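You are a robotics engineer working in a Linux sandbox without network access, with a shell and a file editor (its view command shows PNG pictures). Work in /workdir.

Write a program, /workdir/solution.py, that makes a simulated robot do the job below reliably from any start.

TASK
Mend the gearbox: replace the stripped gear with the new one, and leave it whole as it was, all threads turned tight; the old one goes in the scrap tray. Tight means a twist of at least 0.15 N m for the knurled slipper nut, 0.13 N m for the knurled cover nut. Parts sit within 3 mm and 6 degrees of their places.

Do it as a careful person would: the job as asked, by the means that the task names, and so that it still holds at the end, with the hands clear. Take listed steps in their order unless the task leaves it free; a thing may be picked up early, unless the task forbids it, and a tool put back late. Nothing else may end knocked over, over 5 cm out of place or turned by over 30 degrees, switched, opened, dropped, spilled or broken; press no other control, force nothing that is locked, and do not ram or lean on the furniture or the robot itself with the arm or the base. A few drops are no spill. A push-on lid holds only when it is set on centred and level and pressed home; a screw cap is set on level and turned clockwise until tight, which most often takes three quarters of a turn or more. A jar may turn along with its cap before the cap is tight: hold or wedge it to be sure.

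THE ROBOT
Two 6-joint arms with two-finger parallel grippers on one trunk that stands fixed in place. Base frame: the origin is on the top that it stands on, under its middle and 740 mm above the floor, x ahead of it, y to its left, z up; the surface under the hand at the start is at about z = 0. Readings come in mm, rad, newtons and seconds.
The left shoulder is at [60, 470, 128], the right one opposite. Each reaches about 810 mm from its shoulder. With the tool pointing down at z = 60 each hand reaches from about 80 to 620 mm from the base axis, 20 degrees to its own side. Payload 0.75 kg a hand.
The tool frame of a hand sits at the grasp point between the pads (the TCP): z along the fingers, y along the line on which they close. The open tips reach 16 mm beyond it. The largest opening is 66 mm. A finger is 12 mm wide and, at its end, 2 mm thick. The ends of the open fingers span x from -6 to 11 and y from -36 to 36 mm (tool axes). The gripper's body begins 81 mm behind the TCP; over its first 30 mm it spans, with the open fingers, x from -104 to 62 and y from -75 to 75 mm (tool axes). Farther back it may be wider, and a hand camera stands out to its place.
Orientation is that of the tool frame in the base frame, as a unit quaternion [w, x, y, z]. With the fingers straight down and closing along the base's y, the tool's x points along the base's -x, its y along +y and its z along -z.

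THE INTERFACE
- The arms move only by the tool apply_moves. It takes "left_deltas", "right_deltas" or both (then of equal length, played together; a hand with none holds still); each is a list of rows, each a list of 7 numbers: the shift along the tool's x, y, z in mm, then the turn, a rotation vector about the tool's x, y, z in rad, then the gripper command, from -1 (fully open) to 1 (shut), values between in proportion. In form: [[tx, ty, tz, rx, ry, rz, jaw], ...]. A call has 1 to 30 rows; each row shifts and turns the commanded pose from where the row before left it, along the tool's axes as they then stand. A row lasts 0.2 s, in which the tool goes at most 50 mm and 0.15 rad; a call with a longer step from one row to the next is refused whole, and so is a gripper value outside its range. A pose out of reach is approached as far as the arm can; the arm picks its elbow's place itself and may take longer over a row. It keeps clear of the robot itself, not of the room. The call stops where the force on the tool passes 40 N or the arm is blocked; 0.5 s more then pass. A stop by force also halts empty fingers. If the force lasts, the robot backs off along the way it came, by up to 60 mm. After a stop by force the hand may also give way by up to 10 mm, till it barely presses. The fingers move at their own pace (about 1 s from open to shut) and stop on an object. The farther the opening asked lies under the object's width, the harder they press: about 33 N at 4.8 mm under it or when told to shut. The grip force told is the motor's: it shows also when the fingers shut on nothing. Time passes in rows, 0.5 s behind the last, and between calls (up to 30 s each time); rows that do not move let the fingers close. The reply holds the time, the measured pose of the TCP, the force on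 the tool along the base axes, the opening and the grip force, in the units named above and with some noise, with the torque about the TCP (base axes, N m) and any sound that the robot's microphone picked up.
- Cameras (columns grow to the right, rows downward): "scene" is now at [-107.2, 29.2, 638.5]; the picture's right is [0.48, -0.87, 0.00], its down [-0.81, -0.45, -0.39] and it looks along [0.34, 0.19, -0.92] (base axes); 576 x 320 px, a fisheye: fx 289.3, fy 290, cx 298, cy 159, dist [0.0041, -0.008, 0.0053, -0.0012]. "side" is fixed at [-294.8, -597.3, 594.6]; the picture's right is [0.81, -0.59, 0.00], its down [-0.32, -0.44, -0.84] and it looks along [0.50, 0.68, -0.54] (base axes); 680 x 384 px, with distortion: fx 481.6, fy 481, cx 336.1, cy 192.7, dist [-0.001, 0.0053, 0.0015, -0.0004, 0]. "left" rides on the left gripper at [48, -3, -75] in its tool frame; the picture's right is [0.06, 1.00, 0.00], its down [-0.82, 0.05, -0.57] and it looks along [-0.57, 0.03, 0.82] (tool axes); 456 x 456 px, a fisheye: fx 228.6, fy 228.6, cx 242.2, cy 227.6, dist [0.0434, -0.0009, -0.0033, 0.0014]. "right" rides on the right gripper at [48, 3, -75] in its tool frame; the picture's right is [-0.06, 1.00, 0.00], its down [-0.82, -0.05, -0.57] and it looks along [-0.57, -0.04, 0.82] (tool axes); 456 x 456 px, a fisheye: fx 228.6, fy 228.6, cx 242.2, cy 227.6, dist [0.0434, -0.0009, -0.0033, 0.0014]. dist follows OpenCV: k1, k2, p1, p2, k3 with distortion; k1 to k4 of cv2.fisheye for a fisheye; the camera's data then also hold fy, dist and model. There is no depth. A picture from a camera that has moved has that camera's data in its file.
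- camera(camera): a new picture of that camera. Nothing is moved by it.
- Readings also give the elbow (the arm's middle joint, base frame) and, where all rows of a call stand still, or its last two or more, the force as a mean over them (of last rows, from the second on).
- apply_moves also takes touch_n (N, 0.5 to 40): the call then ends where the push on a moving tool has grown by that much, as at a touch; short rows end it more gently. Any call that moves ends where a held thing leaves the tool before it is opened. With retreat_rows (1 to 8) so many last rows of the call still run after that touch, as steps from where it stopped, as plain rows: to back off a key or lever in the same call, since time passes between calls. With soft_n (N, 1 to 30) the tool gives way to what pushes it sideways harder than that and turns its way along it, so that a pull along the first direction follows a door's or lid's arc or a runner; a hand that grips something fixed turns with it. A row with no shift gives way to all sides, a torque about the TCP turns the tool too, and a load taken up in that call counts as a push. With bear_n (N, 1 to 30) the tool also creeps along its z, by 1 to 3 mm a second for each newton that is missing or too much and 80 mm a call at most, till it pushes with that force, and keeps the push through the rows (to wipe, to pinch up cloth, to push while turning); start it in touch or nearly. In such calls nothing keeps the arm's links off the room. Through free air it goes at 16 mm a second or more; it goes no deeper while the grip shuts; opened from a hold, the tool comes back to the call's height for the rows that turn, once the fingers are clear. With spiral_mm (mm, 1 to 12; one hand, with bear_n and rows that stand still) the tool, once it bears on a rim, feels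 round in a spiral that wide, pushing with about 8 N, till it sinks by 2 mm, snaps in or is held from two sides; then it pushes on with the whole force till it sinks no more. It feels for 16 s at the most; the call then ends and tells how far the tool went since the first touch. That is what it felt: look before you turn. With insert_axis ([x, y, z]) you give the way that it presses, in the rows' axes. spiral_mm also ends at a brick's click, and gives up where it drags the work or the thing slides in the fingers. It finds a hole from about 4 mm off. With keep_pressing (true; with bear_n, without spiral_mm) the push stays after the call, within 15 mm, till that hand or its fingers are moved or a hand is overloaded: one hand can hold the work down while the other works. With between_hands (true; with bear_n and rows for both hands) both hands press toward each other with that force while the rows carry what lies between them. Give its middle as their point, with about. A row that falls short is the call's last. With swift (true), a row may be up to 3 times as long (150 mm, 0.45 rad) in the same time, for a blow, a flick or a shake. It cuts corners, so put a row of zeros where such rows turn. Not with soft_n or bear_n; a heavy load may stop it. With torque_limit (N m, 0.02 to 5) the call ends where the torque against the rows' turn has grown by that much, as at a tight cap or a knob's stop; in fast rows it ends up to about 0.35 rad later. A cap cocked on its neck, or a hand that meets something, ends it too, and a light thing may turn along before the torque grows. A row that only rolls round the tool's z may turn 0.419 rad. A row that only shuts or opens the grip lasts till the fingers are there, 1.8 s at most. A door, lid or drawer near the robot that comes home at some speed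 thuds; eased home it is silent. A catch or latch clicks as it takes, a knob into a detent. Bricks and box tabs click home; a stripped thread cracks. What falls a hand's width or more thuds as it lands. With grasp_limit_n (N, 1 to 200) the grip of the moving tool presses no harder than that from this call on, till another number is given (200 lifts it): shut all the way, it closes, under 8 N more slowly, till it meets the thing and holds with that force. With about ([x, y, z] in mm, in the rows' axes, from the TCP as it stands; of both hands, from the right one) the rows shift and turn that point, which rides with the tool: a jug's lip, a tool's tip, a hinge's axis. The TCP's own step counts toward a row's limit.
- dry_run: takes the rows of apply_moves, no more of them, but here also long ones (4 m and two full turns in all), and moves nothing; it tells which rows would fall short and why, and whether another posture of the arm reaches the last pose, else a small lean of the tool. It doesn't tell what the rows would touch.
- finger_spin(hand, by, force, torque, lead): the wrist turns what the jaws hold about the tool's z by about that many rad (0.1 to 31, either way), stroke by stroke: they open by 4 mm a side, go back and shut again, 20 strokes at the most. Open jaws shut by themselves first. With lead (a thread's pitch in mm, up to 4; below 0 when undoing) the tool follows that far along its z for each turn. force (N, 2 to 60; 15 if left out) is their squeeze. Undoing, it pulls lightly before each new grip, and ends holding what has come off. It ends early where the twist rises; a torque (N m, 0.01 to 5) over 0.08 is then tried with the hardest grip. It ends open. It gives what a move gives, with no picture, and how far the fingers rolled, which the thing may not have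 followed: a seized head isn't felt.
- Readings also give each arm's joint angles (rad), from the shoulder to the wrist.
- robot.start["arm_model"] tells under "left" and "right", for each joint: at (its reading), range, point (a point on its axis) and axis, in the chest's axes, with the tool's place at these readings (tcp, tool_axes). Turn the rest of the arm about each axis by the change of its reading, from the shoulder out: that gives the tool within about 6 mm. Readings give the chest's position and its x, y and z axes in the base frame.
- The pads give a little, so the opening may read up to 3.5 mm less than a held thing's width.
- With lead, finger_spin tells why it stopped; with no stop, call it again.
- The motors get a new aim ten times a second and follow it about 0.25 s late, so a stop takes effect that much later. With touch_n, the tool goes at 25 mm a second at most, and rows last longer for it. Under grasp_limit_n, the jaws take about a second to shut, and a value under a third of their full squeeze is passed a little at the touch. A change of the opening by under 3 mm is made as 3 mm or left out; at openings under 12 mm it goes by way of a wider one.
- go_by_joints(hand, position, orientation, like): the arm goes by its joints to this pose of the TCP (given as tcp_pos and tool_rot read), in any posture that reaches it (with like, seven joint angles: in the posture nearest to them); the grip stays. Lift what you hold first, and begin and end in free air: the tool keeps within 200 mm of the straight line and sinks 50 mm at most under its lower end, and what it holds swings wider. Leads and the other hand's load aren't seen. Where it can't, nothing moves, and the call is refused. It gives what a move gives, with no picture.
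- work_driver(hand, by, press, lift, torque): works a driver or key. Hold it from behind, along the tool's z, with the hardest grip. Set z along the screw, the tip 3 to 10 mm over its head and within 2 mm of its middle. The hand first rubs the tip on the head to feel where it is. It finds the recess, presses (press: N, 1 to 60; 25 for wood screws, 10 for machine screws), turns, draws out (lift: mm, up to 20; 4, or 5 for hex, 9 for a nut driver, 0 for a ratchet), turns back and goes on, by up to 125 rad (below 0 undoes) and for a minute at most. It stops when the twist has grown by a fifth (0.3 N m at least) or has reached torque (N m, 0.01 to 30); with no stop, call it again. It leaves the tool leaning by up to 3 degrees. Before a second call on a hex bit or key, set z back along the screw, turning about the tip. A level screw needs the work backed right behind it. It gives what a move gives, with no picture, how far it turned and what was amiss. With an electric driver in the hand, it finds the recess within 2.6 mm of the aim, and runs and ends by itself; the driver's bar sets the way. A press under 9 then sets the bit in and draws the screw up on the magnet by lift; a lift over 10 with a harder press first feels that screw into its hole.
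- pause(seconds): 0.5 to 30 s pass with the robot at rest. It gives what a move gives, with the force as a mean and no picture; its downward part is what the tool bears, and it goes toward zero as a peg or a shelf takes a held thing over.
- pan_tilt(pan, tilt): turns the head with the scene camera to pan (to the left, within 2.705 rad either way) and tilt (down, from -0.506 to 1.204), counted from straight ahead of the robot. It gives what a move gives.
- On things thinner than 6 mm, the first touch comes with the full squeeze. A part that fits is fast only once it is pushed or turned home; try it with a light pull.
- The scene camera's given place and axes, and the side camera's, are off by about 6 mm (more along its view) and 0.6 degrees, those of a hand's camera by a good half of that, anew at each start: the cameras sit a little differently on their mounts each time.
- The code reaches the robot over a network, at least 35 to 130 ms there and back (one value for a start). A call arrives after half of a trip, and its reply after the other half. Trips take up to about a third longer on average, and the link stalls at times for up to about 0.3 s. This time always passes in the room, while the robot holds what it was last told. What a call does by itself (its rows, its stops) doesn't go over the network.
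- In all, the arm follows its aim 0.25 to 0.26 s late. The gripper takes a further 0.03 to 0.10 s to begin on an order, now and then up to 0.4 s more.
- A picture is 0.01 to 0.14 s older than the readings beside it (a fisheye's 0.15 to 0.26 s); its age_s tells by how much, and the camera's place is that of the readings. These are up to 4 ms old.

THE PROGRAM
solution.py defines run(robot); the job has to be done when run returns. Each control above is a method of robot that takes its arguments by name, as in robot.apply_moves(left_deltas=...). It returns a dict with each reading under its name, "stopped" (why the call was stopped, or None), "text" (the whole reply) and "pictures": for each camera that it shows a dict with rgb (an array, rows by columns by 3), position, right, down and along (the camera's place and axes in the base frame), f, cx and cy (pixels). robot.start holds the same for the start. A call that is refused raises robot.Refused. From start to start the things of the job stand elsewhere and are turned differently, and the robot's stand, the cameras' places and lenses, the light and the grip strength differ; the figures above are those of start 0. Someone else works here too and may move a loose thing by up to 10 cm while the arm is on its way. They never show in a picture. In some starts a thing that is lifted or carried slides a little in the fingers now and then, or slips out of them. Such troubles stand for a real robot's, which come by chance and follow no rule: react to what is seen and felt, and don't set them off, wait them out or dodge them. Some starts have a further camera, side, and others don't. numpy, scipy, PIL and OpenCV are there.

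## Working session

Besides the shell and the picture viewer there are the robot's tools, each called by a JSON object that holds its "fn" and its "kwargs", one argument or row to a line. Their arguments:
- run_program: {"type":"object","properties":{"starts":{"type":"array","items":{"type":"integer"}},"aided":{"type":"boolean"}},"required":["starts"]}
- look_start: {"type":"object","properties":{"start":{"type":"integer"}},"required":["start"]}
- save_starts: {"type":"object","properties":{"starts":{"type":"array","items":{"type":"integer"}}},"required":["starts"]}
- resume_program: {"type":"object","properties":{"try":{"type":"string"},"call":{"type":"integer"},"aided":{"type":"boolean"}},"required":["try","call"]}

Start 0 reads:
time: 0.0
left_tcp_pos: [323.6, 140.3, 242.0]
left_tool_rot: [-0.005, 0.002, 1.0, 0.007]
left_force: [-1.2, 1.1, -1.0]
left_torque: [-0.03, -0.04, -0.01]
left_finger_gap: 66.0
left_finger_force: 0.1
left_joint angles: [0.897, 0.236, 0.0, 1.215, 0.0, 1.709, 0.892]
left_elbow: [139.8, 370.0, 406.1]
right_tcp_pos: [326.2, -134.5, 242.7]
right_tool_rot: [-0.004, -0.003, 1.0, -0.006]
right_force: [0.9, -0.6, -0.1]
right_torque: [0.01, -0.02, 0.0]
right_finger_gap: 66.0
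right_finger_force: 0.0
right_joint angles: [0.901, 0.258, 0.0, 1.182, 0.0, 1.717, 0.895]
right_elbow: [143.1, -364.7, 403.1]
chest position: [0.0, 0.0, 127.9]
chest axes: [[1.0, 0.0004, 0.0], [-0.0004, 1.0, 0.0], [0.0, 0.0, 1.0]]
head pan, tilt: [0.506, 1.171]
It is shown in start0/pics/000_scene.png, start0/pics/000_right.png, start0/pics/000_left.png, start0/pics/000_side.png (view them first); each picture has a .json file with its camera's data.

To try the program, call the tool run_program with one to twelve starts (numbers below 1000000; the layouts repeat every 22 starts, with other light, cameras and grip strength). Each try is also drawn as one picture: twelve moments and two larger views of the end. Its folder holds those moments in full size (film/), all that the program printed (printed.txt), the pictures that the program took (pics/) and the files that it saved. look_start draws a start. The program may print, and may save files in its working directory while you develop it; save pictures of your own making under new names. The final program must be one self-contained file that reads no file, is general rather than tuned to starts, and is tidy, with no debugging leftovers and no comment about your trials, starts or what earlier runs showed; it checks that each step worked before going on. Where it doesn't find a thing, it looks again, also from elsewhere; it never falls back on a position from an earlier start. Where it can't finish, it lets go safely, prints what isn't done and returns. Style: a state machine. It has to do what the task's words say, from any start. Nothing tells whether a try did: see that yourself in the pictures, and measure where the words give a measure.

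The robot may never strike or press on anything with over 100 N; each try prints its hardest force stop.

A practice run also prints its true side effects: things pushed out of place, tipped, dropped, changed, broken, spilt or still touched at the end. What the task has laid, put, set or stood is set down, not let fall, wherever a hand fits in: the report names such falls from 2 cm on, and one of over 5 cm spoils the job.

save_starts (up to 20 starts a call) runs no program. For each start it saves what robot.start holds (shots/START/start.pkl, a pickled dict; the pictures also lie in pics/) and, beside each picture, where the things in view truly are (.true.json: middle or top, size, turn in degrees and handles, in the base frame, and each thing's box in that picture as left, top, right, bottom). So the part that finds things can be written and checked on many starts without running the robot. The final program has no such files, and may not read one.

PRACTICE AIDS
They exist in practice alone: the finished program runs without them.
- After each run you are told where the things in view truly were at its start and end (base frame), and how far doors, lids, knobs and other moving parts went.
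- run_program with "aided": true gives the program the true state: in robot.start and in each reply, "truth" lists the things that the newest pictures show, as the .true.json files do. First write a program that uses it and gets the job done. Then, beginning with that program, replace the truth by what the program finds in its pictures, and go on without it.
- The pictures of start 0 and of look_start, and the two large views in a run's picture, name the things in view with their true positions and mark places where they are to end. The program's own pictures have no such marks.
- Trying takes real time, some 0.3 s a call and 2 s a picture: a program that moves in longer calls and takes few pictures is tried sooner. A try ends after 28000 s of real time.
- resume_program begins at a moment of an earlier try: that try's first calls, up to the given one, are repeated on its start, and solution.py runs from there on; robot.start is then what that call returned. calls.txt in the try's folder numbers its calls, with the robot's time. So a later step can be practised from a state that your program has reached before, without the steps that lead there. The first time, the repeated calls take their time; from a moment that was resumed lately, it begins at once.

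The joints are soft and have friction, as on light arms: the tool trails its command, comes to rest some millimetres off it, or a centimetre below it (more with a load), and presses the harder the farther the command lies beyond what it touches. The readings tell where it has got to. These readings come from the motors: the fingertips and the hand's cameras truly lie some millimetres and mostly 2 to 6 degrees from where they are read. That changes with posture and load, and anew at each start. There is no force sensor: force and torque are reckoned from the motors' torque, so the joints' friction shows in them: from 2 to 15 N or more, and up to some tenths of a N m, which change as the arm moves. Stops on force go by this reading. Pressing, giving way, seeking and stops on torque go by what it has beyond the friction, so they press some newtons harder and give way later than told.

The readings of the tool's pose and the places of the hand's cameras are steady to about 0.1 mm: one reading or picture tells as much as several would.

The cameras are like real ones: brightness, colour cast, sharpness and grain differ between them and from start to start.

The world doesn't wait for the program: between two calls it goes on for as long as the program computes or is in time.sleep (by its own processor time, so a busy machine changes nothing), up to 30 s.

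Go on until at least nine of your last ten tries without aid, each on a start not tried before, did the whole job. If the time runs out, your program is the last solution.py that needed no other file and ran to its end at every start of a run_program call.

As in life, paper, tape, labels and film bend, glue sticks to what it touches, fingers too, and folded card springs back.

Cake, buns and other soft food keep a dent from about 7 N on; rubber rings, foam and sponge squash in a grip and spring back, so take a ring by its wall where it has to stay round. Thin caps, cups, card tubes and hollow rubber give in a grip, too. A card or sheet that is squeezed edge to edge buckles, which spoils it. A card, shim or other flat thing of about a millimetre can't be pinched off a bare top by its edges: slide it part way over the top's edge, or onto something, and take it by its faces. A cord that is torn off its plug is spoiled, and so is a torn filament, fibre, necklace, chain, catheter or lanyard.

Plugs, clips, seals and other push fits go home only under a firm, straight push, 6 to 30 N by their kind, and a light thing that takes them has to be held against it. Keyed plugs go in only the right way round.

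```bash
cd /workdir; ls -laR . | head -60; cat start0/pics/*.json; nproc; python3 -c "import sys,numpy,scipy,cv2;print(sys.version,numpy.__version__,scipy.__version__,cv2.__version__)"
```

```text
.:
total 16
drwxr-xr-x  4 agent agent 4096 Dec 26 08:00 .
drwxr-xr-x 22 root  root  4096 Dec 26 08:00 ..
drwxr-xr-x  2 agent agent 4096 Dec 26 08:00 pics
drwxr-xr-x  3 agent agent 4096 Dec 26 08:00 start0

./pics:
total 8
drwxr-xr-x 2 agent agent 4096 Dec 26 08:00 .
drwxr-xr-x 4 agent agent 4096 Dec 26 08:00 ..

./start0:
total 12
drwxr-xr-x 3 agent agent 4096 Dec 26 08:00 .
drwxr-xr-x 4 agent agent 4096 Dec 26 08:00 ..
drwxr-xr-x 2 agent agent 4096 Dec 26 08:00 pics

./start0/pics:
total 1240
drwxr-xr-x 2 agent agent   4096 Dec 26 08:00 .
drwxr-xr-x 3 agent agent   4096 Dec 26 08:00 ..
-rw-r--r-- 1 agent agent    271 Jan  1  1970 000_left.json
-rw-r--r-- 1 agent agent 290257 Jan  1  1970 000_left.png
-rw-r--r-- 1 agent agent    275 Jan  1  1970 000_right.json
-rw-r--r-- 1 agent agent 265323 Jan  1  1970 000_right.png
-rw-r--r-- 1 agent agent    271 Jan  1  1970 000_scene.json
-rw-r--r-- 1 agent agent 306996 Jan  1  1970 000_scene.png
-rw-r--r-- 1 agent agent    274 Jan  1  1970 000_side.json
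-rw-r--r-- 1 agent agent 377746 Jan  1  1970 000_side.png
{"position": [276.7, 136.5, 317.4], "right": [-0.0557, 0.9984, 0.0154], "down": [0.8224, 0.0371, 0.5678], "along": [0.5663, 0.0442, -0.823], "f": 228.6, "cx": 242.2, "cy": 227.6, "fy": 228.6, "dist": [0.0434, -0.0009, -0.0033, 0.0014], "model": "fisheye", "age_s": 0.235}{"position": [279.1, -131.2, 317.3], "right": [0.0545, 0.9984, -0.0123], "down": [0.8214, -0.0378, 0.5691], "along": [0.5677, -0.0411, -0.8222], "f": 228.6, "cx": 242.2, "cy": 227.6, "fy": 228.6, "dist": [0.0434, -0.0009, -0.0033, 0.0014], "model": "fisheye", "age_s": 0.193}{"position": [-107.2, 29.2, 638.5], "right": [0.4848, -0.8746, 0.0], "down": [-0.8055, -0.4465, -0.3897], "along": [0.3408, 0.1889, -0.9209], "f": 289.3, "cx": 298.0, "cy": 159.0, "fy": 290.0, "dist": [0.0041, -0.008, 0.0053, -0.0012], "model": "fisheye", "age_s": 0.192}{"position": [-294.8, -597.3, 594.6], "right": [0.8052, -0.593, 0.0], "down": [-0.3216, -0.4367, -0.8402], "along": [0.4982, 0.6765, -0.5423], "f": 481.6, "cx": 336.1, "cy": 192.7, "fy": 481.0, "dist": [-0.001, 0.0053, 0.0015, -0.0004, 0], "model": "radial", "age_s": 0.021}2
3.13.15 (main, Aug  5 2026, 12:25:43) [GCC 15.3.0] 2.3.5 1.16.1 4.12.0
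```

View /workdir/start0/pics/000_scene.png

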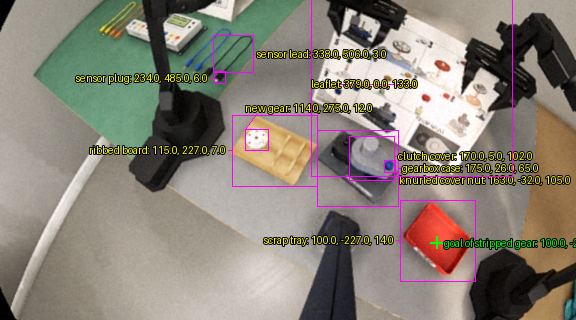

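View /workdir/start0/pics/000_right.png

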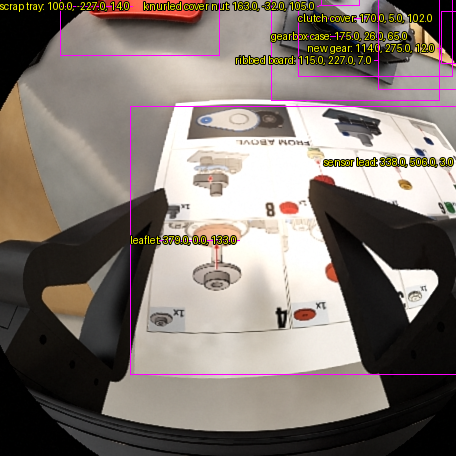

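View /workdir/start0/pics/000_left.png

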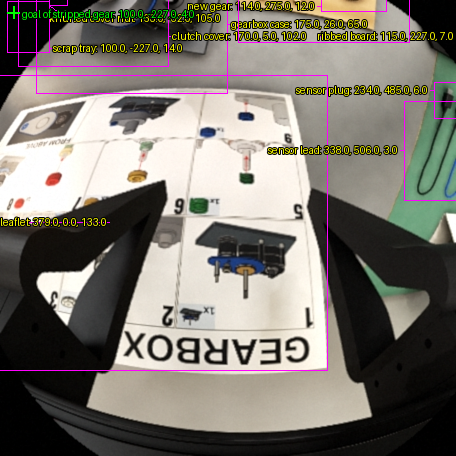

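View /workdir/start0/pics/000_side.png

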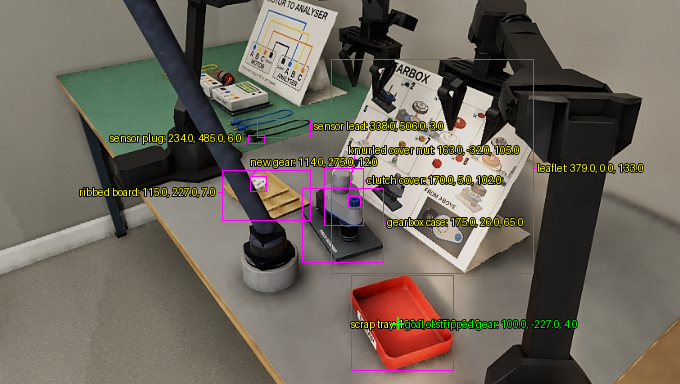

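{"fn": "save_starts", "kwargs": {
  "starts": [0,1,2,3,4,5,6,7,8,9,10]
}}

```text
shots/0: start.pkl, pics/000_scene.true.json, pics/000_right.true.json, pics/000_left.true.json, pics/000_side.true.json
shots/1: start.pkl, pics/000_scene.true.json, pics/000_right.true.json, pics/000_left.true.json, pics/000_side.true.json
shots/2: start.pkl, pics/000_scene.true.json, pics/000_right.true.json, pics/000_left.true.json, pics/000_side.true.json
shots/3: start.pkl, pics/000_scene.true.json, pics/000_right.true.json, pics/000_left.true.json, pics/000_side.true.json
shots/4: start.pkl, pics/000_scene.true.json, pics/000_right.true.json, pics/000_left.true.json, pics/000_side.true.json
shots/5: start.pkl, pics/000_scene.true.json, pics/000_right.true.json, pics/000_left.true.json, pics/000_side.true.json
shots/6: start.pkl, pics/000_scene.true.json, pics/000_right.true.json, pics/000_left.true.json, pics/000_side.true.json
shots/7: start.pkl, pics/000_scene.true.json, pics/000_right.true.json, pics/000_left.true.json, pics/000_side.true.json
shots/8: start.pkl, pics/000_scene.true.json, pics/000_right.true.json, pics/000_left.true.json, pics/000_side.true.json
shots/9: start.pkl, pics/000_scene.true.json, pics/000_right.true.json, pics/000_left.true.json, pics/000_side.true.json
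shots/10: start.pkl, pics/000_scene.true.json, pics/000_right.true.json, pics/000_left.true.json, pics/000_side.true.json
```

{"fn": "save_starts", "kwargs": {
  "starts": [11,12,13,14,15,16,17,18,19,20,21]
}}

```text
shots/11: start.pkl, pics/000_scene.true.json, pics/000_right.true.json, pics/000_left.true.json, pics/000_side.true.json
shots/12: start.pkl, pics/000_scene.true.json, pics/000_right.true.json, pics/000_left.true.json, pics/000_side.true.json
shots/13: start.pkl, pics/000_scene.true.json, pics/000_right.true.json, pics/000_left.true.json, pics/000_side.true.json
shots/14: start.pkl, pics/000_scene.true.json, pics/000_right.true.json, pics/000_left.true.json, pics/000_side.true.json
shots/15: start.pkl, pics/000_scene.true.json, pics/000_right.true.json, pics/000_left.true.json, pics/000_side.true.json
shots/16: start.pkl, pics/000_scene.true.json, pics/000_right.true.json, pics/000_left.true.json, pics/000_side.true.json
shots/17: start.pkl, pics/000_scene.true.json, pics/000_right.true.json, pics/000_left.true.json, pics/000_side.true.json
shots/18: start.pkl, pics/000_scene.true.json, pics/000_right.true.json, pics/000_left.true.json, pics/000_side.true.json
shots/19: start.pkl, pics/000_scene.true.json, pics/000_right.true.json, pics/000_left.true.json, pics/000_side.true.json
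shots/20: start.pkl, pics/000_scene.true.json, pics/000_right.true.json, pics/000_left.true.json, pics/000_side.true.json
shots/21: start.pkl, pics/000_scene.true.json, pics/000_right.true.json, pics/000_left.true.json, pics/000_side.true.json
```

```bash
cd /workdir; ls -la shots/0 shots/0/pics; cat shots/0/pics/000_scene.true.json; echo; python3 -c "
import pickle
d=pickle.load(open('shots/0/start.pkl','rb'))
for k,v in d.items():
    if k=='pictures':
        for c,p in v.items(): print(c,{a:(b.shape if a=='rgb' else b) for a,b in p.items()})
    else: print(k,':',v)
"
```

```text
shots/0:
total 2544
drwxr-xr-x  3 agent agent    4096 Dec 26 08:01 .
drwxr-xr-x 24 agent agent    4096 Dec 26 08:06 ..
drwxr-xr-x  2 agent agent    4096 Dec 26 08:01 pics
-rw-r--r--  1 agent agent 2589457 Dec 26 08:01 start.pkl

shots/0/pics:
total 1256
drwxr-xr-x 2 agent agent   4096 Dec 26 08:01 .
drwxr-xr-x 3 agent agent   4096 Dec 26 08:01 ..
-rw-r--r-- 1 agent agent    271 Jan  1  1970 000_left.json
-rw-r--r-- 1 agent agent 285008 Jan  1  1970 000_left.png
-rw-r--r-- 1 agent agent   1643 Jan  1  1970 000_left.true.json
-rw-r--r-- 1 agent agent    275 Jan  1  1970 000_right.json
-rw-r--r-- 1 agent agent 266386 Jan  1  1970 000_right.png
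-rw-r--r-- 1 agent agent   1625 Jan  1  1970 000_right.true.json
-rw-r--r-- 1 agent agent    271 Jan  1  1970 000_scene.json
-rw-r--r-- 1 agent agent 307185 Jan  1  1970 000_scene.png
-rw-r--r-- 1 agent agent   1657 Jan  1  1970 000_scene.true.json
-rw-r--r-- 1 agent agent    274 Jan  1  1970 000_side.json
-rw-r--r-- 1 agent agent 378655 Jan  1  1970 000_side.png
-rw-r--r-- 1 agent agent   1661 Jan  1  1970 000_side.true.json
{"time_s": 0.0, "things": [{"name": "gearbox case", "centre": [175.0, 26.0, 65.0], "size": [174.0, 100.0, 131.0], "yaw": -102.0, "tilt": 0, "foot_top_z": [0.0, 131.0], "box": [317, 130, 398, 206]}, {"name": "new gear", "centre": [114.0, 275.0, 12.0], "size": [56.0, 56.0, 12.0], "yaw": -89.0, "tilt": 0, "foot_top_z": [6.0, 18.0], "box": [245, 129, 268, 150]}, {"name": "clutch cover", "centre": [170.0, 5.0, 102.0], "size": [105.0, 67.0, 72.0], "yaw": -102.0, "tilt": 0, "foot_top_z": [66.0, 138.0], "box": [349, 136, 394, 180]}, {"name": "knurled cover nut", "centre": [163.0, -32.0, 105.0], "size": [20.0, 20.0, 13.0], "yaw": -102.0, "tilt": 0, "foot_top_z": [99.0, 112.0], "box": [384, 160, 395, 172]}, {"name": "scrap tray", "top": [100.0, -227.0, 4.0], "size": [144.0, 104.0], "yaw": -106.0}, {"name": "leaflet", "centre": [379.0, 0.0, 133.0], "size": [420.0, 193.0, 265.0], "yaw": -91.0, "tilt": 0, "foot_top_z": [0.0, 265.0], "box": [311, -9, 512, 176]}, {"name": "ribbed board", "centre": [115.0, 227.0, 7.0], "size": [180.0, 120.0, 14.0], "yaw": -89.0, "tilt": 0, "foot_top_z": [0.0, 14.0], "box": [232, 115, 317, 186]}, {"name": "scrap tray", "centre": [100.0, -227.0, 14.0], "size": [150.0, 110.0, 28.0], "yaw": -106.0, "tilt": 0, "foot_top_z": [0.0, 28.0], "box": [400, 200, 475, 281]}, {"name": "sensor plug", "centre": [234.0, 485.0, 6.0], "size": [17.0, 12.0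, 43.0], "yaw": 90.0, "tilt": 90, "foot_top_z": [0.0, 12.0], "box": [214, 71, 225, 83]}, {"name": "sensor lead", "centre": [338.0, 506.0, 3.0], "corners": [[255.0, 527.0, 6.0], [255.0, 485.0, 6.0], [411.0, 493.0, 2.0], [407.0, 522.0, 2.0]], "top_z": 6.0, "box": [213, 35, 253, 72]}]}
stopped : None
text : time: 0.0
left_tcp_pos: [323.6, 140.3, 242.0]
left_tool_rot: [-0.005, 0.002, 1.0, 0.007]
left_force: [-1.2, 1.1, -1.0]
left_torque: [-0.03, -0.04, -0.01]
left_finger_gap: 66.0
left_finger_force: 0.1
left_joint angles: [0.897, 0.236, 0.0, 1.215, 0.0, 1.709, 0.892]
left_elbow: [139.8, 370.0, 406.1]
right_tcp_pos: [326.2, -134.5, 242.7]
right_tool_rot: [-0.004, -0.003, 1.0, -0.006]
right_force: [0.9, -0.6, -0.1]
right_torque: [0.01, -0.02, 0.0]
right_finger_gap: 66.0
right_finger_force: 0.0
right_joint angles: [0.901, 0.258, 0.0, 1.182, 0.0, 1.717, 0.895]
right_elbow: [143.1, -364.7, 403.1]
chest position: [0.0, 0.0, 127.9]
chest axes: [[1.0, 0.0004, 0.0], [-0.0004, 1.0, 0.0], [0.0, 0.0, 1.0]]
head pan, tilt: [0.506, 1.171]
time : 0.0
left_tcp_pos : [323.6, 140.3, 242.0]
left_tool_rot : [-0.005, 0.002, 1.0, 0.007]
left_force : [-1.2, 1.1, -1.0]
left_torque : [-0.03, -0.04, -0.01]
left_finger_gap : 66.0
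left_finger_force : 0.1
left_joint angles : [0.897, 0.236, 0.0, 1.215, 0.0, 1.709, 0.892]
left_elbow : [139.8, 370.0, 406.1]
right_tcp_pos : [326.2, -134.5, 242.7]
right_tool_rot : [-0.004, -0.003, 1.0, -0.006]
right_force : [0.9, -0.6, -0.1]
right_torque : [0.01, -0.02, 0.0]
right_finger_gap : 66.0
right_finger_force : 0.0
right_joint angles : [0.901, 0.258, 0.0, 1.182, 0.0, 1.717, 0.895]
right_elbow : [143.1, -364.7, 403.1]
chest position : [0.0, 0.0, 127.9]
chest axes : [[1.0, 0.0004, 0.0], [-0.0004, 1.0, 0.0], [0.0, 0.0, 1.0]]
head pan, tilt : [0.506, 1.171]
scene {'position': array([-107.2,   29.2,  638.5]), 'right': array([ 0.4848, -0.8746,  0.    ]), 'down': array([-0.8055, -0.4465, -0.3897]), 'along': array([ 0.3408,  0.1889, -0.9209]), 'f': 289.3, 'cx': 298.0, 'cy': 159.0, 'fy': 290.0, 'dist': array([ 0.0041, -0.008 ,  0.0053, -0.0012]), 'model': 'fisheye', 'age_s': 0.192, 'rgb': (320, 576, 3)}
right {'position': array([ 279.1, -131.2,  317.3]), 'right': array([ 0.0545,  0.9984, -0.0123]), 'down': array([ 0.8214, -0.0378,  0.5691]), 'along': array([ 0.5677, -0.0411, -0.8222]), 'f': 228.6, 'cx': 242.2, 'cy': 227.6, 'fy': 228.6, 'dist': array([ 0.0434, -0.0009, -0.0033,  0.0014]), 'model': 'fisheye', 'age_s': 0.193, 'rgb': (456, 456, 3)}
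left {'position': array([276.7, 136.5, 317.4]), 'right': array([-0.0557,  0.9984,  0.0154]), 'down': array([0.8224, 0.0371, 0.5678]), 'along': array([ 0.5663,  0.0442, -0.823 ]), 'f': 228.6, 'cx': 242.2, 'cy': 227.6, 'fy': 228.6, 'dist': array([ 0.0434, -0.0009, -0.0033,  0.0014]), 'model': 'fisheye', 'age_s': 0.235, 'rgb': (456, 456, 3)}
side {'position': array([-294.8, -597.3,  594.6]), 'right': array([ 0.8052, -0.593 ,  0.    ]), 'down': array([-0.3216, -0.4367, -0.8402]), 'along': array([ 0.4982,  0.6765, -0.5423]), 'f': 481.6, 'cx': 336.1, 'cy': 192.7, 'fy': 481.0, 'dist': array([-0.001 ,  0.0053,  0.0015, -0.0004,  0.    ]), 'model': 'radial', 'age_s': 0.021, 'rgb': (384, 680, 3)}
arm_model : {'left': {'at': [0.89658, 0.23579, 0.0, 1.2151, 0.00035, 1.7085, 0.89099], 'range': [[-3.05433, 3.05433], [-1.81514, 1.22173], [0.0, 0.0], [0.03491, 3.10669], [-3.05433, 3.05433], [-1.8326, 2.19911], [-3.05433, 3.05433]], 'point': [[60.0, 470.0, -48.0], [60.0, 470.0, 0.0], [60.0, 470.0, 0.0], [139.9, 370.0, 277.8], [263.9, 214.9, 301.7], [325.8, 137.3, 313.7], [324.7, 138.8, 209.0]], 'axis': [[0.0, 0.0, -1.0], [0.7812, 0.6243, 0.0], [0.0, 0.0, 0.0], [0.7812, 0.6243, 0.0], [-0.6198, 0.7756, -0.1196], [0.7812, 0.6243, -0.0003], [0.0114, -0.0138, 0.9998]], 'slides': [False, False, False, False, False, False, False], 'tcp': [323.6, 140.1, 114.0], 'tool_axes': [[-0.9999, 0.0047, 0.0107], [0.0049, 0.9999, 0.0138], [-0.0106, 0.0138, -0.9998]]}, 'right': {'at': [0.90024, 0.25779, 0.0, 1.18159, -0.00017, 1.7181, 0.89518], 'range': [[-3.05433, 3.05433], [-1.81514, 1.22173], [0.0, 0.0], [0.03491, 3.10669], [-3.05433, 3.05433], [-1.8326, 2.19911], [-3.05433, 3.05433]], 'point': [[60.0, -470.0, -48.0], [60.0, -470.0, 0.0], [60.0, -470.0, 0.0], [143.3, -365.0, 274.9], [266.5, -209.6, 301.1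], [328.1, -131.9, 314.2], [327.1, -133.3, 209.5]], 'axis': [[0.0, 0.0, 1.0], [-0.7835, 0.6214, 0.0], [0.0, 0.0, 0.0], [-0.7835, 0.6214, 0.0], [0.6161, 0.7767, 0.131], [-0.7834, 0.6215, -0.0002], [-0.0097, -0.0126, -0.9999]], 'slides': [False, False, False, False, False, False, False], 'tcp': [326.3, -134.5, 114.5], 'tool_axes': [[-1.0, -0.0042, 0.0089], [-0.0043, 0.9999, -0.0126], [-0.0089, -0.0126, -0.9999]]}}
```

```bash
cd /workdir; python3 -c "
import pickle,json,glob
import numpy as np
for s in range(22):
    d=pickle.load(open(f'shots/{s}/start.pkl','rb'))
    print('==',s,list(d['pictures']),d['left_tcp_pos'],d['right_tcp_pos'],d['chest position'],d['head pan, tilt'],d['pictures']['scene']['position'], np.round(d['arm_model']['left']['point'][1]))
    seen={}
    for f in glob.glob(f'shots/{s}/pics/*.true.json'):
        for t in json.load(open(f))['things']:
            if 'top' in t: continue
            seen[t['name']]=t
    for n,t in sorted(seen.items()):
        print('   ',n,t.get('centre'),t.get('size'),t.get('yaw'),t.get('foot_top_z'))
"
python3 -c "
from PIL import Image
W=Image.new('RGB',(576*3,320*4))
for k in range(2):
  W=Image.new('RGB',(576*3,320*4))
  for i in range(12):
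    s=k*12+i
    if s<22: W.paste(Image.open(f'shots/{s}/pics/000_scene.png'),((i%3)*576,(i//3)*320))
  W.save(f'/tmp/scenes{k}.png')
"
```

```text
== 0 ['scene', 'right', 'left', 'side'] [323.6, 140.3, 242.0] [326.2, -134.5, 242.7] [0.0, 0.0, 127.9] [0.506, 1.171] [-107.2   29.2  638.5] [ 60. 470.   0.]
    clutch cover [170.0, 5.0, 102.0] [105.0, 67.0, 72.0] -102.0 [66.0, 138.0]
    gearbox case [175.0, 26.0, 65.0] [174.0, 100.0, 131.0] -102.0 [0.0, 131.0]
    knurled cover nut [163.0, -32.0, 105.0] [20.0, 20.0, 13.0] -102.0 [99.0, 112.0]
    leaflet [379.0, 0.0, 133.0] [420.0, 193.0, 265.0] -91.0 [0.0, 265.0]
    new gear [114.0, 275.0, 12.0] [56.0, 56.0, 12.0] -89.0 [6.0, 18.0]
    ribbed board [115.0, 227.0, 7.0] [180.0, 120.0, 14.0] -89.0 [0.0, 14.0]
    scrap tray [100.0, -227.0, 14.0] [150.0, 110.0, 28.0] -106.0 [0.0, 28.0]
    sensor lead [338.0, 506.0, 3.0] None None None
    sensor plug [234.0, 485.0, 6.0] [17.0, 12.0, 43.0] 90.0 [0.0, 12.0]
== 1 ['scene', 'right', 'left', 'side'] [298.5, 188.5, 281.4] [274.7, -87.8, 288.5] [0.1, -0.0, 128.0] [0.084, 0.918] [-82.1   6.5 656.1] [ 60. 470.   0.]
    clutch cover [197.0, 45.0, 102.0] [105.0, 67.0, 72.0] -101.0 [66.0, 138.0]
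    gearbox case [201.0, 67.0, 65.0] [174.0, 100.0, 131.0] -101.0 [0.0, 131.0]
    knurled cover nut [190.0, 9.0, 105.0] [20.0, 20.0, 13.0] -101.0 [99.0, 112.0]
    leaflet [396.0, 21.0, 133.0] [420.0, 193.0, 265.0] -95.0 [0.0, 265.0]
    new gear [121.0, 309.0, 12.0] [56.0, 56.0, 12.0] -76.0 [6.0, 18.0]
    ribbed board [133.0, 262.0, 7.0] [180.0, 120.0, 14.0] -76.0 [0.0, 14.0]
    scrap tray [180.0, -191.0, 14.0] [150.0, 110.0, 28.0] -65.0 [0.0, 28.0]
    sensor plug [285.0, 535.0, 6.0] [17.0, 12.0, 43.0] 90.0 [0.0, 12.0]
== 2 ['scene', 'right', 'left', 'side'] [345.3, 70.7, 241.1] [307.9, -173.0, 293.6] [0.0, 0.0, 127.9] [-0.028, 1.077] [-92.5  -2.  644.5] [ 60. 470.   0.]
    clutch cover [168.0, -9.0, 102.0] [105.0, 67.0, 72.0] -121.0 [66.0, 138.0]
    gearbox case [180.0, 10.0, 65.0] [174.0, 100.0, 131.0] -121.0 [0.0, 131.0]
    knurled cover nut [149.0, -41.0, 105.0] [20.0, 20.0, 13.0] -121.0 [99.0, 112.0]
    leaflet [418.0, 117.0, 133.0] [420.0, 193.0, 265.0] -87.0 [0.0, 265.0]
    new gear [158.0, 324.0, 12.0] [56.0, 56.0, 12.0] -91.0 [6.0, 18.0]
    ribbed board [157.0, 276.0, 7.0] [180.0, 120.0, 14.0] -91.0 [0.0, 14.0]
    scrap tray [221.0, -237.0, 14.0] [150.0, 110.0, 28.0] -112.0 [0.0, 28.0]
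== 3 ['scene', 'right', 'left', 'side'] [276.1, 84.3, 288.3] [314.7, -159.4, 281.2] [0.1, -0.1, 127.9] [0.307, 1.201] [-104.7   17.5  636.7] [ 60. 470.   0.]
    clutch cover [178.0, 10.0, 102.0] [105.0, 67.0, 72.0] -101.0 [66.0, 138.0]
    gearbox case [182.0, 32.0, 65.0] [174.0, 100.0, 131.0] -101.0 [0.0, 131.0]
    knurled cover nut [171.0, -26.0, 105.0] [20.0, 20.0, 13.0] -101.0 [99.0, 112.0]
    leaflet [361.0, -29.0, 133.0] [420.0, 193.0, 265.0] -89.0 [0.0, 265.0]
    new gear [115.0, 300.0, 12.0] [56.0, 56.0, 12.0] -89.0 [6.0, 18.0]
    ribbed board [116.0, 252.0, 7.0] [180.0, 120.0, 14.0] -89.0 [0.0, 14.0]
    scrap tray [135.0, -229.0, 14.0] [150.0, 110.0, 28.0] -112.0 [0.0, 28.0]
== 4 ['scene', 'right', 'left', 'side'] [395.3, 469.2, 203.3] [282.0, -309.2, 345.0] [0.2, 0.1, 128.2] [0.175, 1.122] [-96.9  11.  641.5] [ 60. 470.   0.]
    blue phase lead [388.0, 642.0, 3.0] None None None
    blue phase plug [282.0, 663.0, 6.0] [13.0, 13.0, 48.0] 90.0 [0.0, 13.0]
    clutch cover [174.0, -58.0, 102.0] [105.0, 67.0, 72.0] -114.0 [66.0, 138.0]
    gearbox case [183.0, -38.0, 65.0] [174.0, 100.0, 131.0] -114.0 [0.0, 131.0]
    knurled cover nut [159.0, -92.0, 105.0] [20.0, 20.0, 13.0] -114.0 [99.0, 112.0]
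    leaflet [422.0, 79.0, 133.0] [420.0, 193.0, 265.0] -87.0 [0.0, 265.0]
    motor test rig [370.0, 870.0, 27.0] [310.0, 144.0, 53.0] -90.0 [0.0, 53.0]
    new gear [176.0, 324.0, 12.0] [56.0, 56.0, 12.0] -95.0 [6.0, 18.0]
    ribbed board [172.0, 276.0, 7.0] [180.0, 120.0, 14.0] -95.0 [0.0, 14.0]
    scrap tray [193.0, -251.0, 14.0] [150.0, 110.0, 28.0] -79.0 [0.0, 28.0]
    sensor lead [388.0, 556.0, 3.0] None None None
    sensor plug [285.0, 577.0, 6.0] [17.0, 12.0, 43.0] 90.0 [0.0, 12.0]
== 5 ['scene', 'right', 'left', 'side'] [325.2, 135.6, 242.5] [309.6, -169.8, 242.8] [0.1, 0.0, 127.9] [-0.346, 0.892] [-85.  -26.9 658.2] [ 60. 470.   0.]
    clutch cover [381.0, -52.0, 102.0] [105.0, 67.0, 72.0] 114.0 [66.0, 138.0]
    gearbox case [390.0, -72.0, 65.0] [174.0, 100.0, 131.0] 114.0 [0.0, 131.0]
    knurled cover nut [366.0, -18.0, 105.0] [20.0, 20.0, 13.0] 114.0 [99.0, 112.0]
    leaflet [173.0, -110.0, 133.0] [420.0, 193.0, 265.0] 88.0 [0.0, 265.0]
    new gear [403.0, -373.0, 12.0] [56.0, 56.0, 12.0] 94.0 [6.0, 18.0]
    ribbed board [400.0, -325.0, 7.0] [180.0, 120.0, 14.0] 94.0 [0.0, 14.0]
    scrap tray [362.0, 215.0, 14.0] [150.0, 110.0, 28.0] 77.0 [0.0, 28.0]
== 6 ['scene', 'right', 'left', 'side'] [312.5, 163.6, 242.9] [348.1, -60.5, 241.4] [-0.1, -0.1, 128.1] [-0.435, 1.201] [-107.4  -24.5  636.7] [ 60. 470.   0.]
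    clutch cover [169.0, 53.0, 102.0] [105.0, 67.0, 72.0] -122.0 [66.0, 138.0]
    gearbox case [181.0, 71.0, 65.0] [174.0, 100.0, 131.0] -122.0 [0.0, 131.0]
    knurled cover nut [149.0, 21.0, 105.0] [20.0, 20.0, 13.0] -122.0 [99.0, 112.0]
    leaflet [421.0, 94.0, 133.0] [420.0, 193.0, 265.0] -95.0 [0.0, 265.0]
    new gear [183.0, 331.0, 12.0] [56.0, 56.0, 12.0] -90.0 [6.0, 18.0]
    ribbed board [183.0, 283.0, 7.0] [180.0, 120.0, 14.0] -90.0 [0.0, 14.0]
    scrap tray [199.0, -212.0, 14.0] [150.0, 110.0, 28.0] -92.0 [0.0, 28.0]
    sensor plug [285.0, 535.0, 6.0] [17.0, 12.0, 43.0] 90.0 [0.0, 12.0]
== 7 ['scene', 'right', 'left', 'side'] [335.4, 108.0, 241.7] [325.5, -136.1, 242.2] [-0.1, 0.2, 127.9] [-0.024, 1.201] [-102.    -1.4  636.7] [ 60. 470.   0.]
    clutch cover [386.0, -39.0, 102.0] [105.0, 67.0, 72.0] 116.0 [66.0, 138.0]
    gearbox case [396.0, -58.0, 65.0] [174.0, 100.0, 131.0] 116.0 [0.0, 131.0]
    knurled cover nut [370.0, -5.0, 105.0] [20.0, 20.0, 13.0] 116.0 [99.0, 112.0]
    leaflet [177.0, -159.0, 133.0] [420.0, 193.0, 265.0] 86.0 [0.0, 265.0]
    new gear [380.0, -391.0, 12.0] [56.0, 56.0, 12.0] 93.0 [6.0, 18.0]
    ribbed board [377.0, -343.0, 7.0] [180.0, 120.0, 14.0] 93.0 [0.0, 14.0]
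    scrap tray [354.0, 211.0, 14.0] [150.0, 110.0, 28.0] 101.0 [0.0, 28.0]
== 8 ['scene', 'right', 'left', 'side'] [338.4, 98.9, 242.3] [352.4, -223.4, 243.0] [0.0, -0.1, 128.1] [0.38, 0.937] [-88.7  28.5 654.5] [ 60. 470.   0.]
    clutch cover [154.0, -8.0, 102.0] [105.0, 67.0, 72.0] -108.0 [66.0, 138.0]
    gearbox case [161.0, 13.0, 65.0] [174.0, 100.0, 131.0] -108.0 [0.0, 131.0]
    knurled cover nut [142.0, -43.0, 105.0] [20.0, 20.0, 13.0] -108.0 [99.0, 112.0]
    leaflet [421.0, 95.0, 133.0] [420.0, 193.0, 265.0] -103.0 [0.0, 265.0]
    new gear [139.0, 329.0, 12.0] [56.0, 56.0, 12.0] -81.0 [6.0, 18.0]
    ribbed board [146.0, 282.0, 7.0] [180.0, 120.0, 14.0] -81.0 [0.0, 14.0]
    scrap tray [161.0, -203.0, 14.0] [150.0, 110.0, 28.0] -80.0 [0.0, 28.0]
== 9 ['scene', 'right', 'left', 'side'] [341.5, 86.8, 241.4] [318.0, -152.0, 242.2] [-0.0, 0.0, 127.9] [-0.168, 0.792] [-76.1 -14.2 666.2] [ 60. 470.   0.]
    clutch cover [137.0, 4.0, 102.0] [105.0, 67.0, 72.0] -115.0 [66.0, 138.0]
    gearbox case [146.0, 24.0, 65.0] [174.0, 100.0, 131.0] -115.0 [0.0, 131.0]
    knurled cover nut [121.0, -29.0, 105.0] [20.0, 20.0, 13.0] -115.0 [99.0, 112.0]
    leaflet [412.0, 59.0, 133.0] [420.0, 193.0, 265.0] -98.0 [0.0, 265.0]
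    new gear [163.0, 321.0, 12.0] [56.0, 56.0, 12.0] -92.0 [6.0, 18.0]
    ribbed board [162.0, 273.0, 7.0] [180.0, 120.0, 14.0] -92.0 [0.0, 14.0]
    scrap tray [109.0, -202.0, 14.0] [150.0, 110.0, 28.0] -104.0 [0.0, 28.0]
== 10 ['scene', 'right', 'left', 'side'] [288.2, 12.5, 241.0] [340.8, -308.1, 300.1] [-0.2, -0.2, 128.0] [0.284, 0.756] [-76.5  24.5 669.5] [ 60. 470.   0.]
    clutch cover [203.0, -31.0, 102.0] [105.0, 67.0, 72.0] -61.0 [66.0, 138.0]
    gearbox case [192.0, -12.0, 65.0] [174.0, 100.0, 131.0] -61.0 [0.0, 131.0]
    knurled cover nut [221.0, -64.0, 105.0] [20.0, 20.0, 13.0] -61.0 [99.0, 112.0]
    leaflet [431.0, -66.0, 133.0] [420.0, 193.0, 265.0] -94.0 [0.0, 265.0]
    new gear [171.0, 240.0, 12.0] [56.0, 56.0, 12.0] -85.0 [6.0, 18.0]
    ribbed board [175.0, 192.0, 7.0] [180.0, 120.0, 14.0] -85.0 [0.0, 14.0]
    scrap tray [216.0, -298.0, 14.0] [150.0, 110.0, 28.0] -111.0 [0.0, 28.0]
== 11 ['scene', 'right', 'left', 'side'] [326.6, 133.6, 242.4] [339.1, -99.2, 242.3] [-0.1, 0.1, 128.1] [-0.351, 0.873] [-84.1 -27.7 659.6] [ 60. 470.   0.]
    clutch cover [390.0, 11.0, 102.0] [105.0, 67.0, 72.0] 72.0 [66.0, 138.0]
    gearbox case [383.0, -10.0, 65.0] [174.0, 100.0, 131.0] 72.0 [0.0, 131.0]
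    knurled cover nut [402.0, 46.0, 105.0] [20.0, 20.0, 13.0] 72.0 [99.0, 112.0]
    leaflet [174.0, -138.0, 133.0] [420.0, 193.0, 265.0] 89.0 [0.0, 265.0]
    new gear [395.0, -380.0, 12.0] [56.0, 56.0, 12.0] 86.0 [6.0, 18.0]
    ribbed board [398.0, -332.0, 7.0] [180.0, 120.0, 14.0] 86.0 [0.0, 14.0]
    scrap tray [420.0, 199.0, 14.0] [150.0, 110.0, 28.0] 74.0 [0.0, 28.0]
== 12 ['scene', 'right', 'left', 'side'] [288.4, 12.8, 241.1] [390.3, -451.3, 275.5] [0.1, -0.0, 128.0] [-0.112, 0.901] [-81.4  -8.9 657.4] [ 60. 470.   0.]
    clutch cover [191.0, -63.0, 102.0] [105.0, 67.0, 72.0] -98.0 [66.0, 138.0]
    gearbox case [194.0, -41.0, 65.0] [174.0, 100.0, 131.0] -98.0 [0.0, 131.0]
    knurled cover nut [185.0, -100.0, 105.0] [20.0, 20.0, 13.0] -98.0 [99.0, 112.0]
    leaflet [380.0, -19.0, 133.0] [420.0, 193.0, 265.0] -91.0 [0.0, 265.0]
    new gear [122.0, 297.0, 12.0] [56.0, 56.0, 12.0] -90.0 [6.0, 18.0]
    ribbed board [122.0, 249.0, 7.0] [180.0, 120.0, 14.0] -90.0 [0.0, 14.0]
    scrap tray [158.0, -236.0, 14.0] [150.0, 110.0, 28.0] -83.0 [0.0, 28.0]
== 13 ['scene', 'right', 'left', 'side'] [327.2, 131.4, 242.1] [319.4, -150.2, 242.5] [0.0, 0.0, 128.0] [0.009, 0.977] [-8.570e+01  6.000e-01  6.515e+02] [ 60. 470.   0.]
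    clutch cover [417.0, -39.0, 102.0] [105.0, 67.0, 72.0] 117.0 [66.0, 138.0]
    gearbox case [427.0, -59.0, 65.0] [174.0, 100.0, 131.0] 117.0 [0.0, 131.0]
    knurled cover nut [401.0, -6.0, 105.0] [20.0, 20.0, 13.0] 117.0 [99.0, 112.0]
    leaflet [176.0, -67.0, 133.0] [420.0, 193.0, 265.0] 94.0 [0.0, 265.0]
    new gear [411.0, -364.0, 12.0] [56.0, 56.0, 12.0] 95.0 [6.0, 18.0]
    ribbed board [406.0, -316.0, 7.0] [180.0, 120.0, 14.0] 95.0 [0.0, 14.0]
    scrap tray [436.0, 178.0, 14.0] [150.0, 110.0, 28.0] 120.0 [0.0, 28.0]
== 14 ['scene', 'right', 'left', 'side'] [317.0, 155.1, 242.8] [330.3, -123.0, 242.0] [-0.1, -0.1, 128.0] [-0.38, 1.201] [-106.1  -21.6  636.7] [ 60. 470.   0.]
    clutch cover [195.0, 40.0, 102.0] [105.0, 67.0, 72.0] -56.0 [66.0, 138.0]
    gearbox case [183.0, 59.0, 65.0] [174.0, 100.0, 131.0] -56.0 [0.0, 131.0]
    knurled cover nut [216.0, 10.0, 105.0] [20.0, 20.0, 13.0] -56.0 [99.0, 112.0]
    leaflet [418.0, 80.0, 133.0] [420.0, 193.0, 265.0] -83.0 [0.0, 265.0]
    new gear [144.0, 320.0, 12.0] [56.0, 56.0, 12.0] -82.0 [6.0, 18.0]
    ribbed board [151.0, 273.0, 7.0] [180.0, 120.0, 14.0] -82.0 [0.0, 14.0]
    scrap tray [201.0, -241.0, 14.0] [150.0, 110.0, 28.0] -85.0 [0.0, 28.0]
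    sensor plug [285.0, 535.0, 6.0] [17.0, 12.0, 43.0] 90.0 [0.0, 12.0]
== 15 ['scene', 'right', 'left', 'side'] [340.8, 91.0, 241.5] [300.1, -186.2, 297.9] [-0.0, -0.0, 128.1] [0.007, 1.201] [-1.020e+02  4.000e-01  6.367e+02] [ 60. 470.   0.]
    clutch cover [171.0, 11.0, 102.0] [105.0, 67.0, 72.0] -100.0 [66.0, 138.0]
    gearbox case [175.0, 32.0, 65.0] [174.0, 100.0, 131.0] -100.0 [0.0, 131.0]
    knurled cover nut [165.0, -26.0, 105.0] [20.0, 20.0, 13.0] -100.0 [99.0, 112.0]
    leaflet [375.0, -37.0, 133.0] [420.0, 193.0, 265.0] -84.0 [0.0, 265.0]
    new gear [123.0, 292.0, 12.0] [56.0, 56.0, 12.0] -89.0 [6.0, 18.0]
    ribbed board [124.0, 244.0, 7.0] [180.0, 120.0, 14.0] -89.0 [0.0, 14.0]
    scrap tray [181.0, -259.0, 14.0] [150.0, 110.0, 28.0] -87.0 [0.0, 28.0]
== 16 ['scene', 'right', 'left', 'side'] [302.7, 182.5, 242.9] [342.3, -85.8, 241.4] [-0.2, -0.0, 127.9] [-0.393, 1.012] [-93.6 -27.6 648.9] [ 60. 470.   0.]
    clutch cover [170.0, 42.0, 102.0] [105.0, 67.0, 72.0] -68.0 [66.0, 138.0]
    gearbox case [162.0, 63.0, 65.0] [174.0, 100.0, 131.0] -68.0 [0.0, 131.0]
    knurled cover nut [184.0, 8.0, 105.0] [20.0, 20.0, 13.0] -68.0 [99.0, 112.0]
    leaflet [423.0, 18.0, 133.0] [420.0, 193.0, 265.0] -91.0 [0.0, 265.0]
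    new gear [179.0, 323.0, 12.0] [56.0, 56.0, 12.0] -89.0 [6.0, 18.0]
    ribbed board [180.0, 275.0, 7.0] [180.0, 120.0, 14.0] -89.0 [0.0, 14.0]
    scrap tray [141.0, -206.0, 14.0] [150.0, 110.0, 28.0] -103.0 [0.0, 28.0]
    sensor plug [285.0, 535.0, 6.0] [17.0, 12.0, 43.0] 90.0 [0.0, 12.0]
== 17 ['scene', 'right', 'left', 'side'] [312.3, 164.7, 285.1] [320.1, -148.6, 242.6] [0.1, 0.0, 128.0] [0.194, 1.201] [-103.1   11.2  636.8] [ 60. 470.   0.]
    clutch cover [156.0, 27.0, 102.0] [105.0, 67.0, 72.0] -64.0 [66.0, 138.0]
    gearbox case [146.0, 46.0, 65.0] [174.0, 100.0, 131.0] -64.0 [0.0, 131.0]
    knurled cover nut [172.0, -7.0, 105.0] [20.0, 20.0, 13.0] -64.0 [99.0, 112.0]
    leaflet [351.0, 111.0, 133.0] [420.0, 193.0, 265.0] -91.0 [0.0, 265.0]
    new gear [164.0, 317.0, 12.0] [56.0, 56.0, 12.0] -92.0 [6.0, 18.0]
    ribbed board [162.0, 269.0, 7.0] [180.0, 120.0, 14.0] -92.0 [0.0, 14.0]
    scrap tray [141.0, -224.0, 14.0] [150.0, 110.0, 28.0] -112.0 [0.0, 28.0]
== 18 ['scene', 'right', 'left', 'side'] [346.7, 63.8, 241.2] [316.3, -156.1, 242.6] [-0.0, -0.0, 127.9] [-0.152, 1.185] [-101.5   -9.   637.5] [ 60. 470.   0.]
    clutch cover [178.0, -1.0, 102.0] [105.0, 67.0, 72.0] -63.0 [66.0, 138.0]
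    gearbox case [168.0, 18.0, 65.0] [174.0, 100.0, 131.0] -63.0 [0.0, 131.0]
    knurled cover nut [195.0, -34.0, 105.0] [20.0, 20.0, 13.0] -63.0 [99.0, 112.0]
    leaflet [419.0, 81.0, 133.0] [420.0, 193.0, 265.0] -92.0 [0.0, 265.0]
    new gear [182.0, 316.0, 12.0] [56.0, 56.0, 12.0] -87.0 [6.0, 18.0]
    ribbed board [184.0, 268.0, 7.0] [180.0, 120.0, 14.0] -87.0 [0.0, 14.0]
    scrap tray [165.0, -236.0, 14.0] [150.0, 110.0, 28.0] -101.0 [0.0, 28.0]
== 19 ['scene', 'right', 'left', 'side'] [350.0, 45.4, 240.7] [346.9, -232.0, 243.7] [-0.1, 0.0, 128.1] [-0.12, 1.065] [-92.2  -8.2 645.3] [ 60. 470.   0.]
    clutch cover [179.0, -10.0, 102.0] [105.0, 67.0, 72.0] -123.0 [66.0, 138.0]
    gearbox case [191.0, 9.0, 65.0] [174.0, 100.0, 131.0] -123.0 [0.0, 131.0]
    knurled cover nut [159.0, -41.0, 105.0] [20.0, 20.0, 13.0] -123.0 [99.0, 112.0]
    leaflet [429.0, 42.0, 133.0] [420.0, 193.0, 265.0] -92.0 [0.0, 265.0]
    new gear [181.0, 304.0, 12.0] [56.0, 56.0, 12.0] -88.0 [6.0, 18.0]
    ribbed board [183.0, 256.0, 7.0] [180.0, 120.0, 14.0] -88.0 [0.0, 14.0]
    scrap tray [145.0, -249.0, 14.0] [150.0, 110.0, 28.0] -106.0 [0.0, 28.0]
== 20 ['scene', 'right', 'left', 'side'] [341.7, 87.5, 241.7] [347.3, -231.0, 243.7] [0.1, 0.0, 128.0] [0.337, 1.201] [-105.2   19.1  636.7] [ 60. 470.   0.]
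    clutch cover [174.0, 4.0, 102.0] [105.0, 67.0, 72.0] -53.0 [66.0, 138.0]
    gearbox case [161.0, 21.0, 65.0] [174.0, 100.0, 131.0] -53.0 [0.0, 131.0]
    knurled cover nut [197.0, -26.0, 105.0] [20.0, 20.0, 13.0] -53.0 [99.0, 112.0]
    leaflet [432.0, 57.0, 133.0] [420.0, 193.0, 265.0] -73.0 [0.0, 265.0]
    new gear [130.0, 305.0, 12.0] [56.0, 56.0, 12.0] -83.0 [6.0, 18.0]
    ribbed board [136.0, 257.0, 7.0] [180.0, 120.0, 14.0] -83.0 [0.0, 14.0]
    scrap tray [135.0, -202.0, 14.0] [150.0, 110.0, 28.0] -73.0 [0.0, 28.0]
== 21 ['scene', 'right', 'left', 'side'] [347.0, 62.3, 241.2] [319.0, -149.7, 242.3] [-0.0, 0.1, 128.0] [-0.464, 1.201] [-108.1  -26.   636.7] [ 60. 470.   0.]
    clutch cover [219.0, -9.0, 102.0] [105.0, 67.0, 72.0] -52.0 [66.0, 138.0]
    gearbox case [206.0, 8.0, 65.0] [174.0, 100.0, 131.0] -52.0 [0.0, 131.0]
    knurled cover nut [242.0, -38.0, 105.0] [20.0, 20.0, 13.0] -52.0 [99.0, 112.0]
    leaflet [431.0, 18.0, 133.0] [420.0, 193.0, 265.0] -88.0 [0.0, 265.0]
    new gear [174.0, 315.0, 12.0] [56.0, 56.0, 12.0] -87.0 [6.0, 18.0]
    ribbed board [177.0, 267.0, 7.0] [180.0, 120.0, 14.0] -87.0 [0.0, 14.0]
    scrap tray [156.0, -211.0, 14.0] [150.0, 110.0, 28.0] -112.0 [0.0, 28.0]
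```

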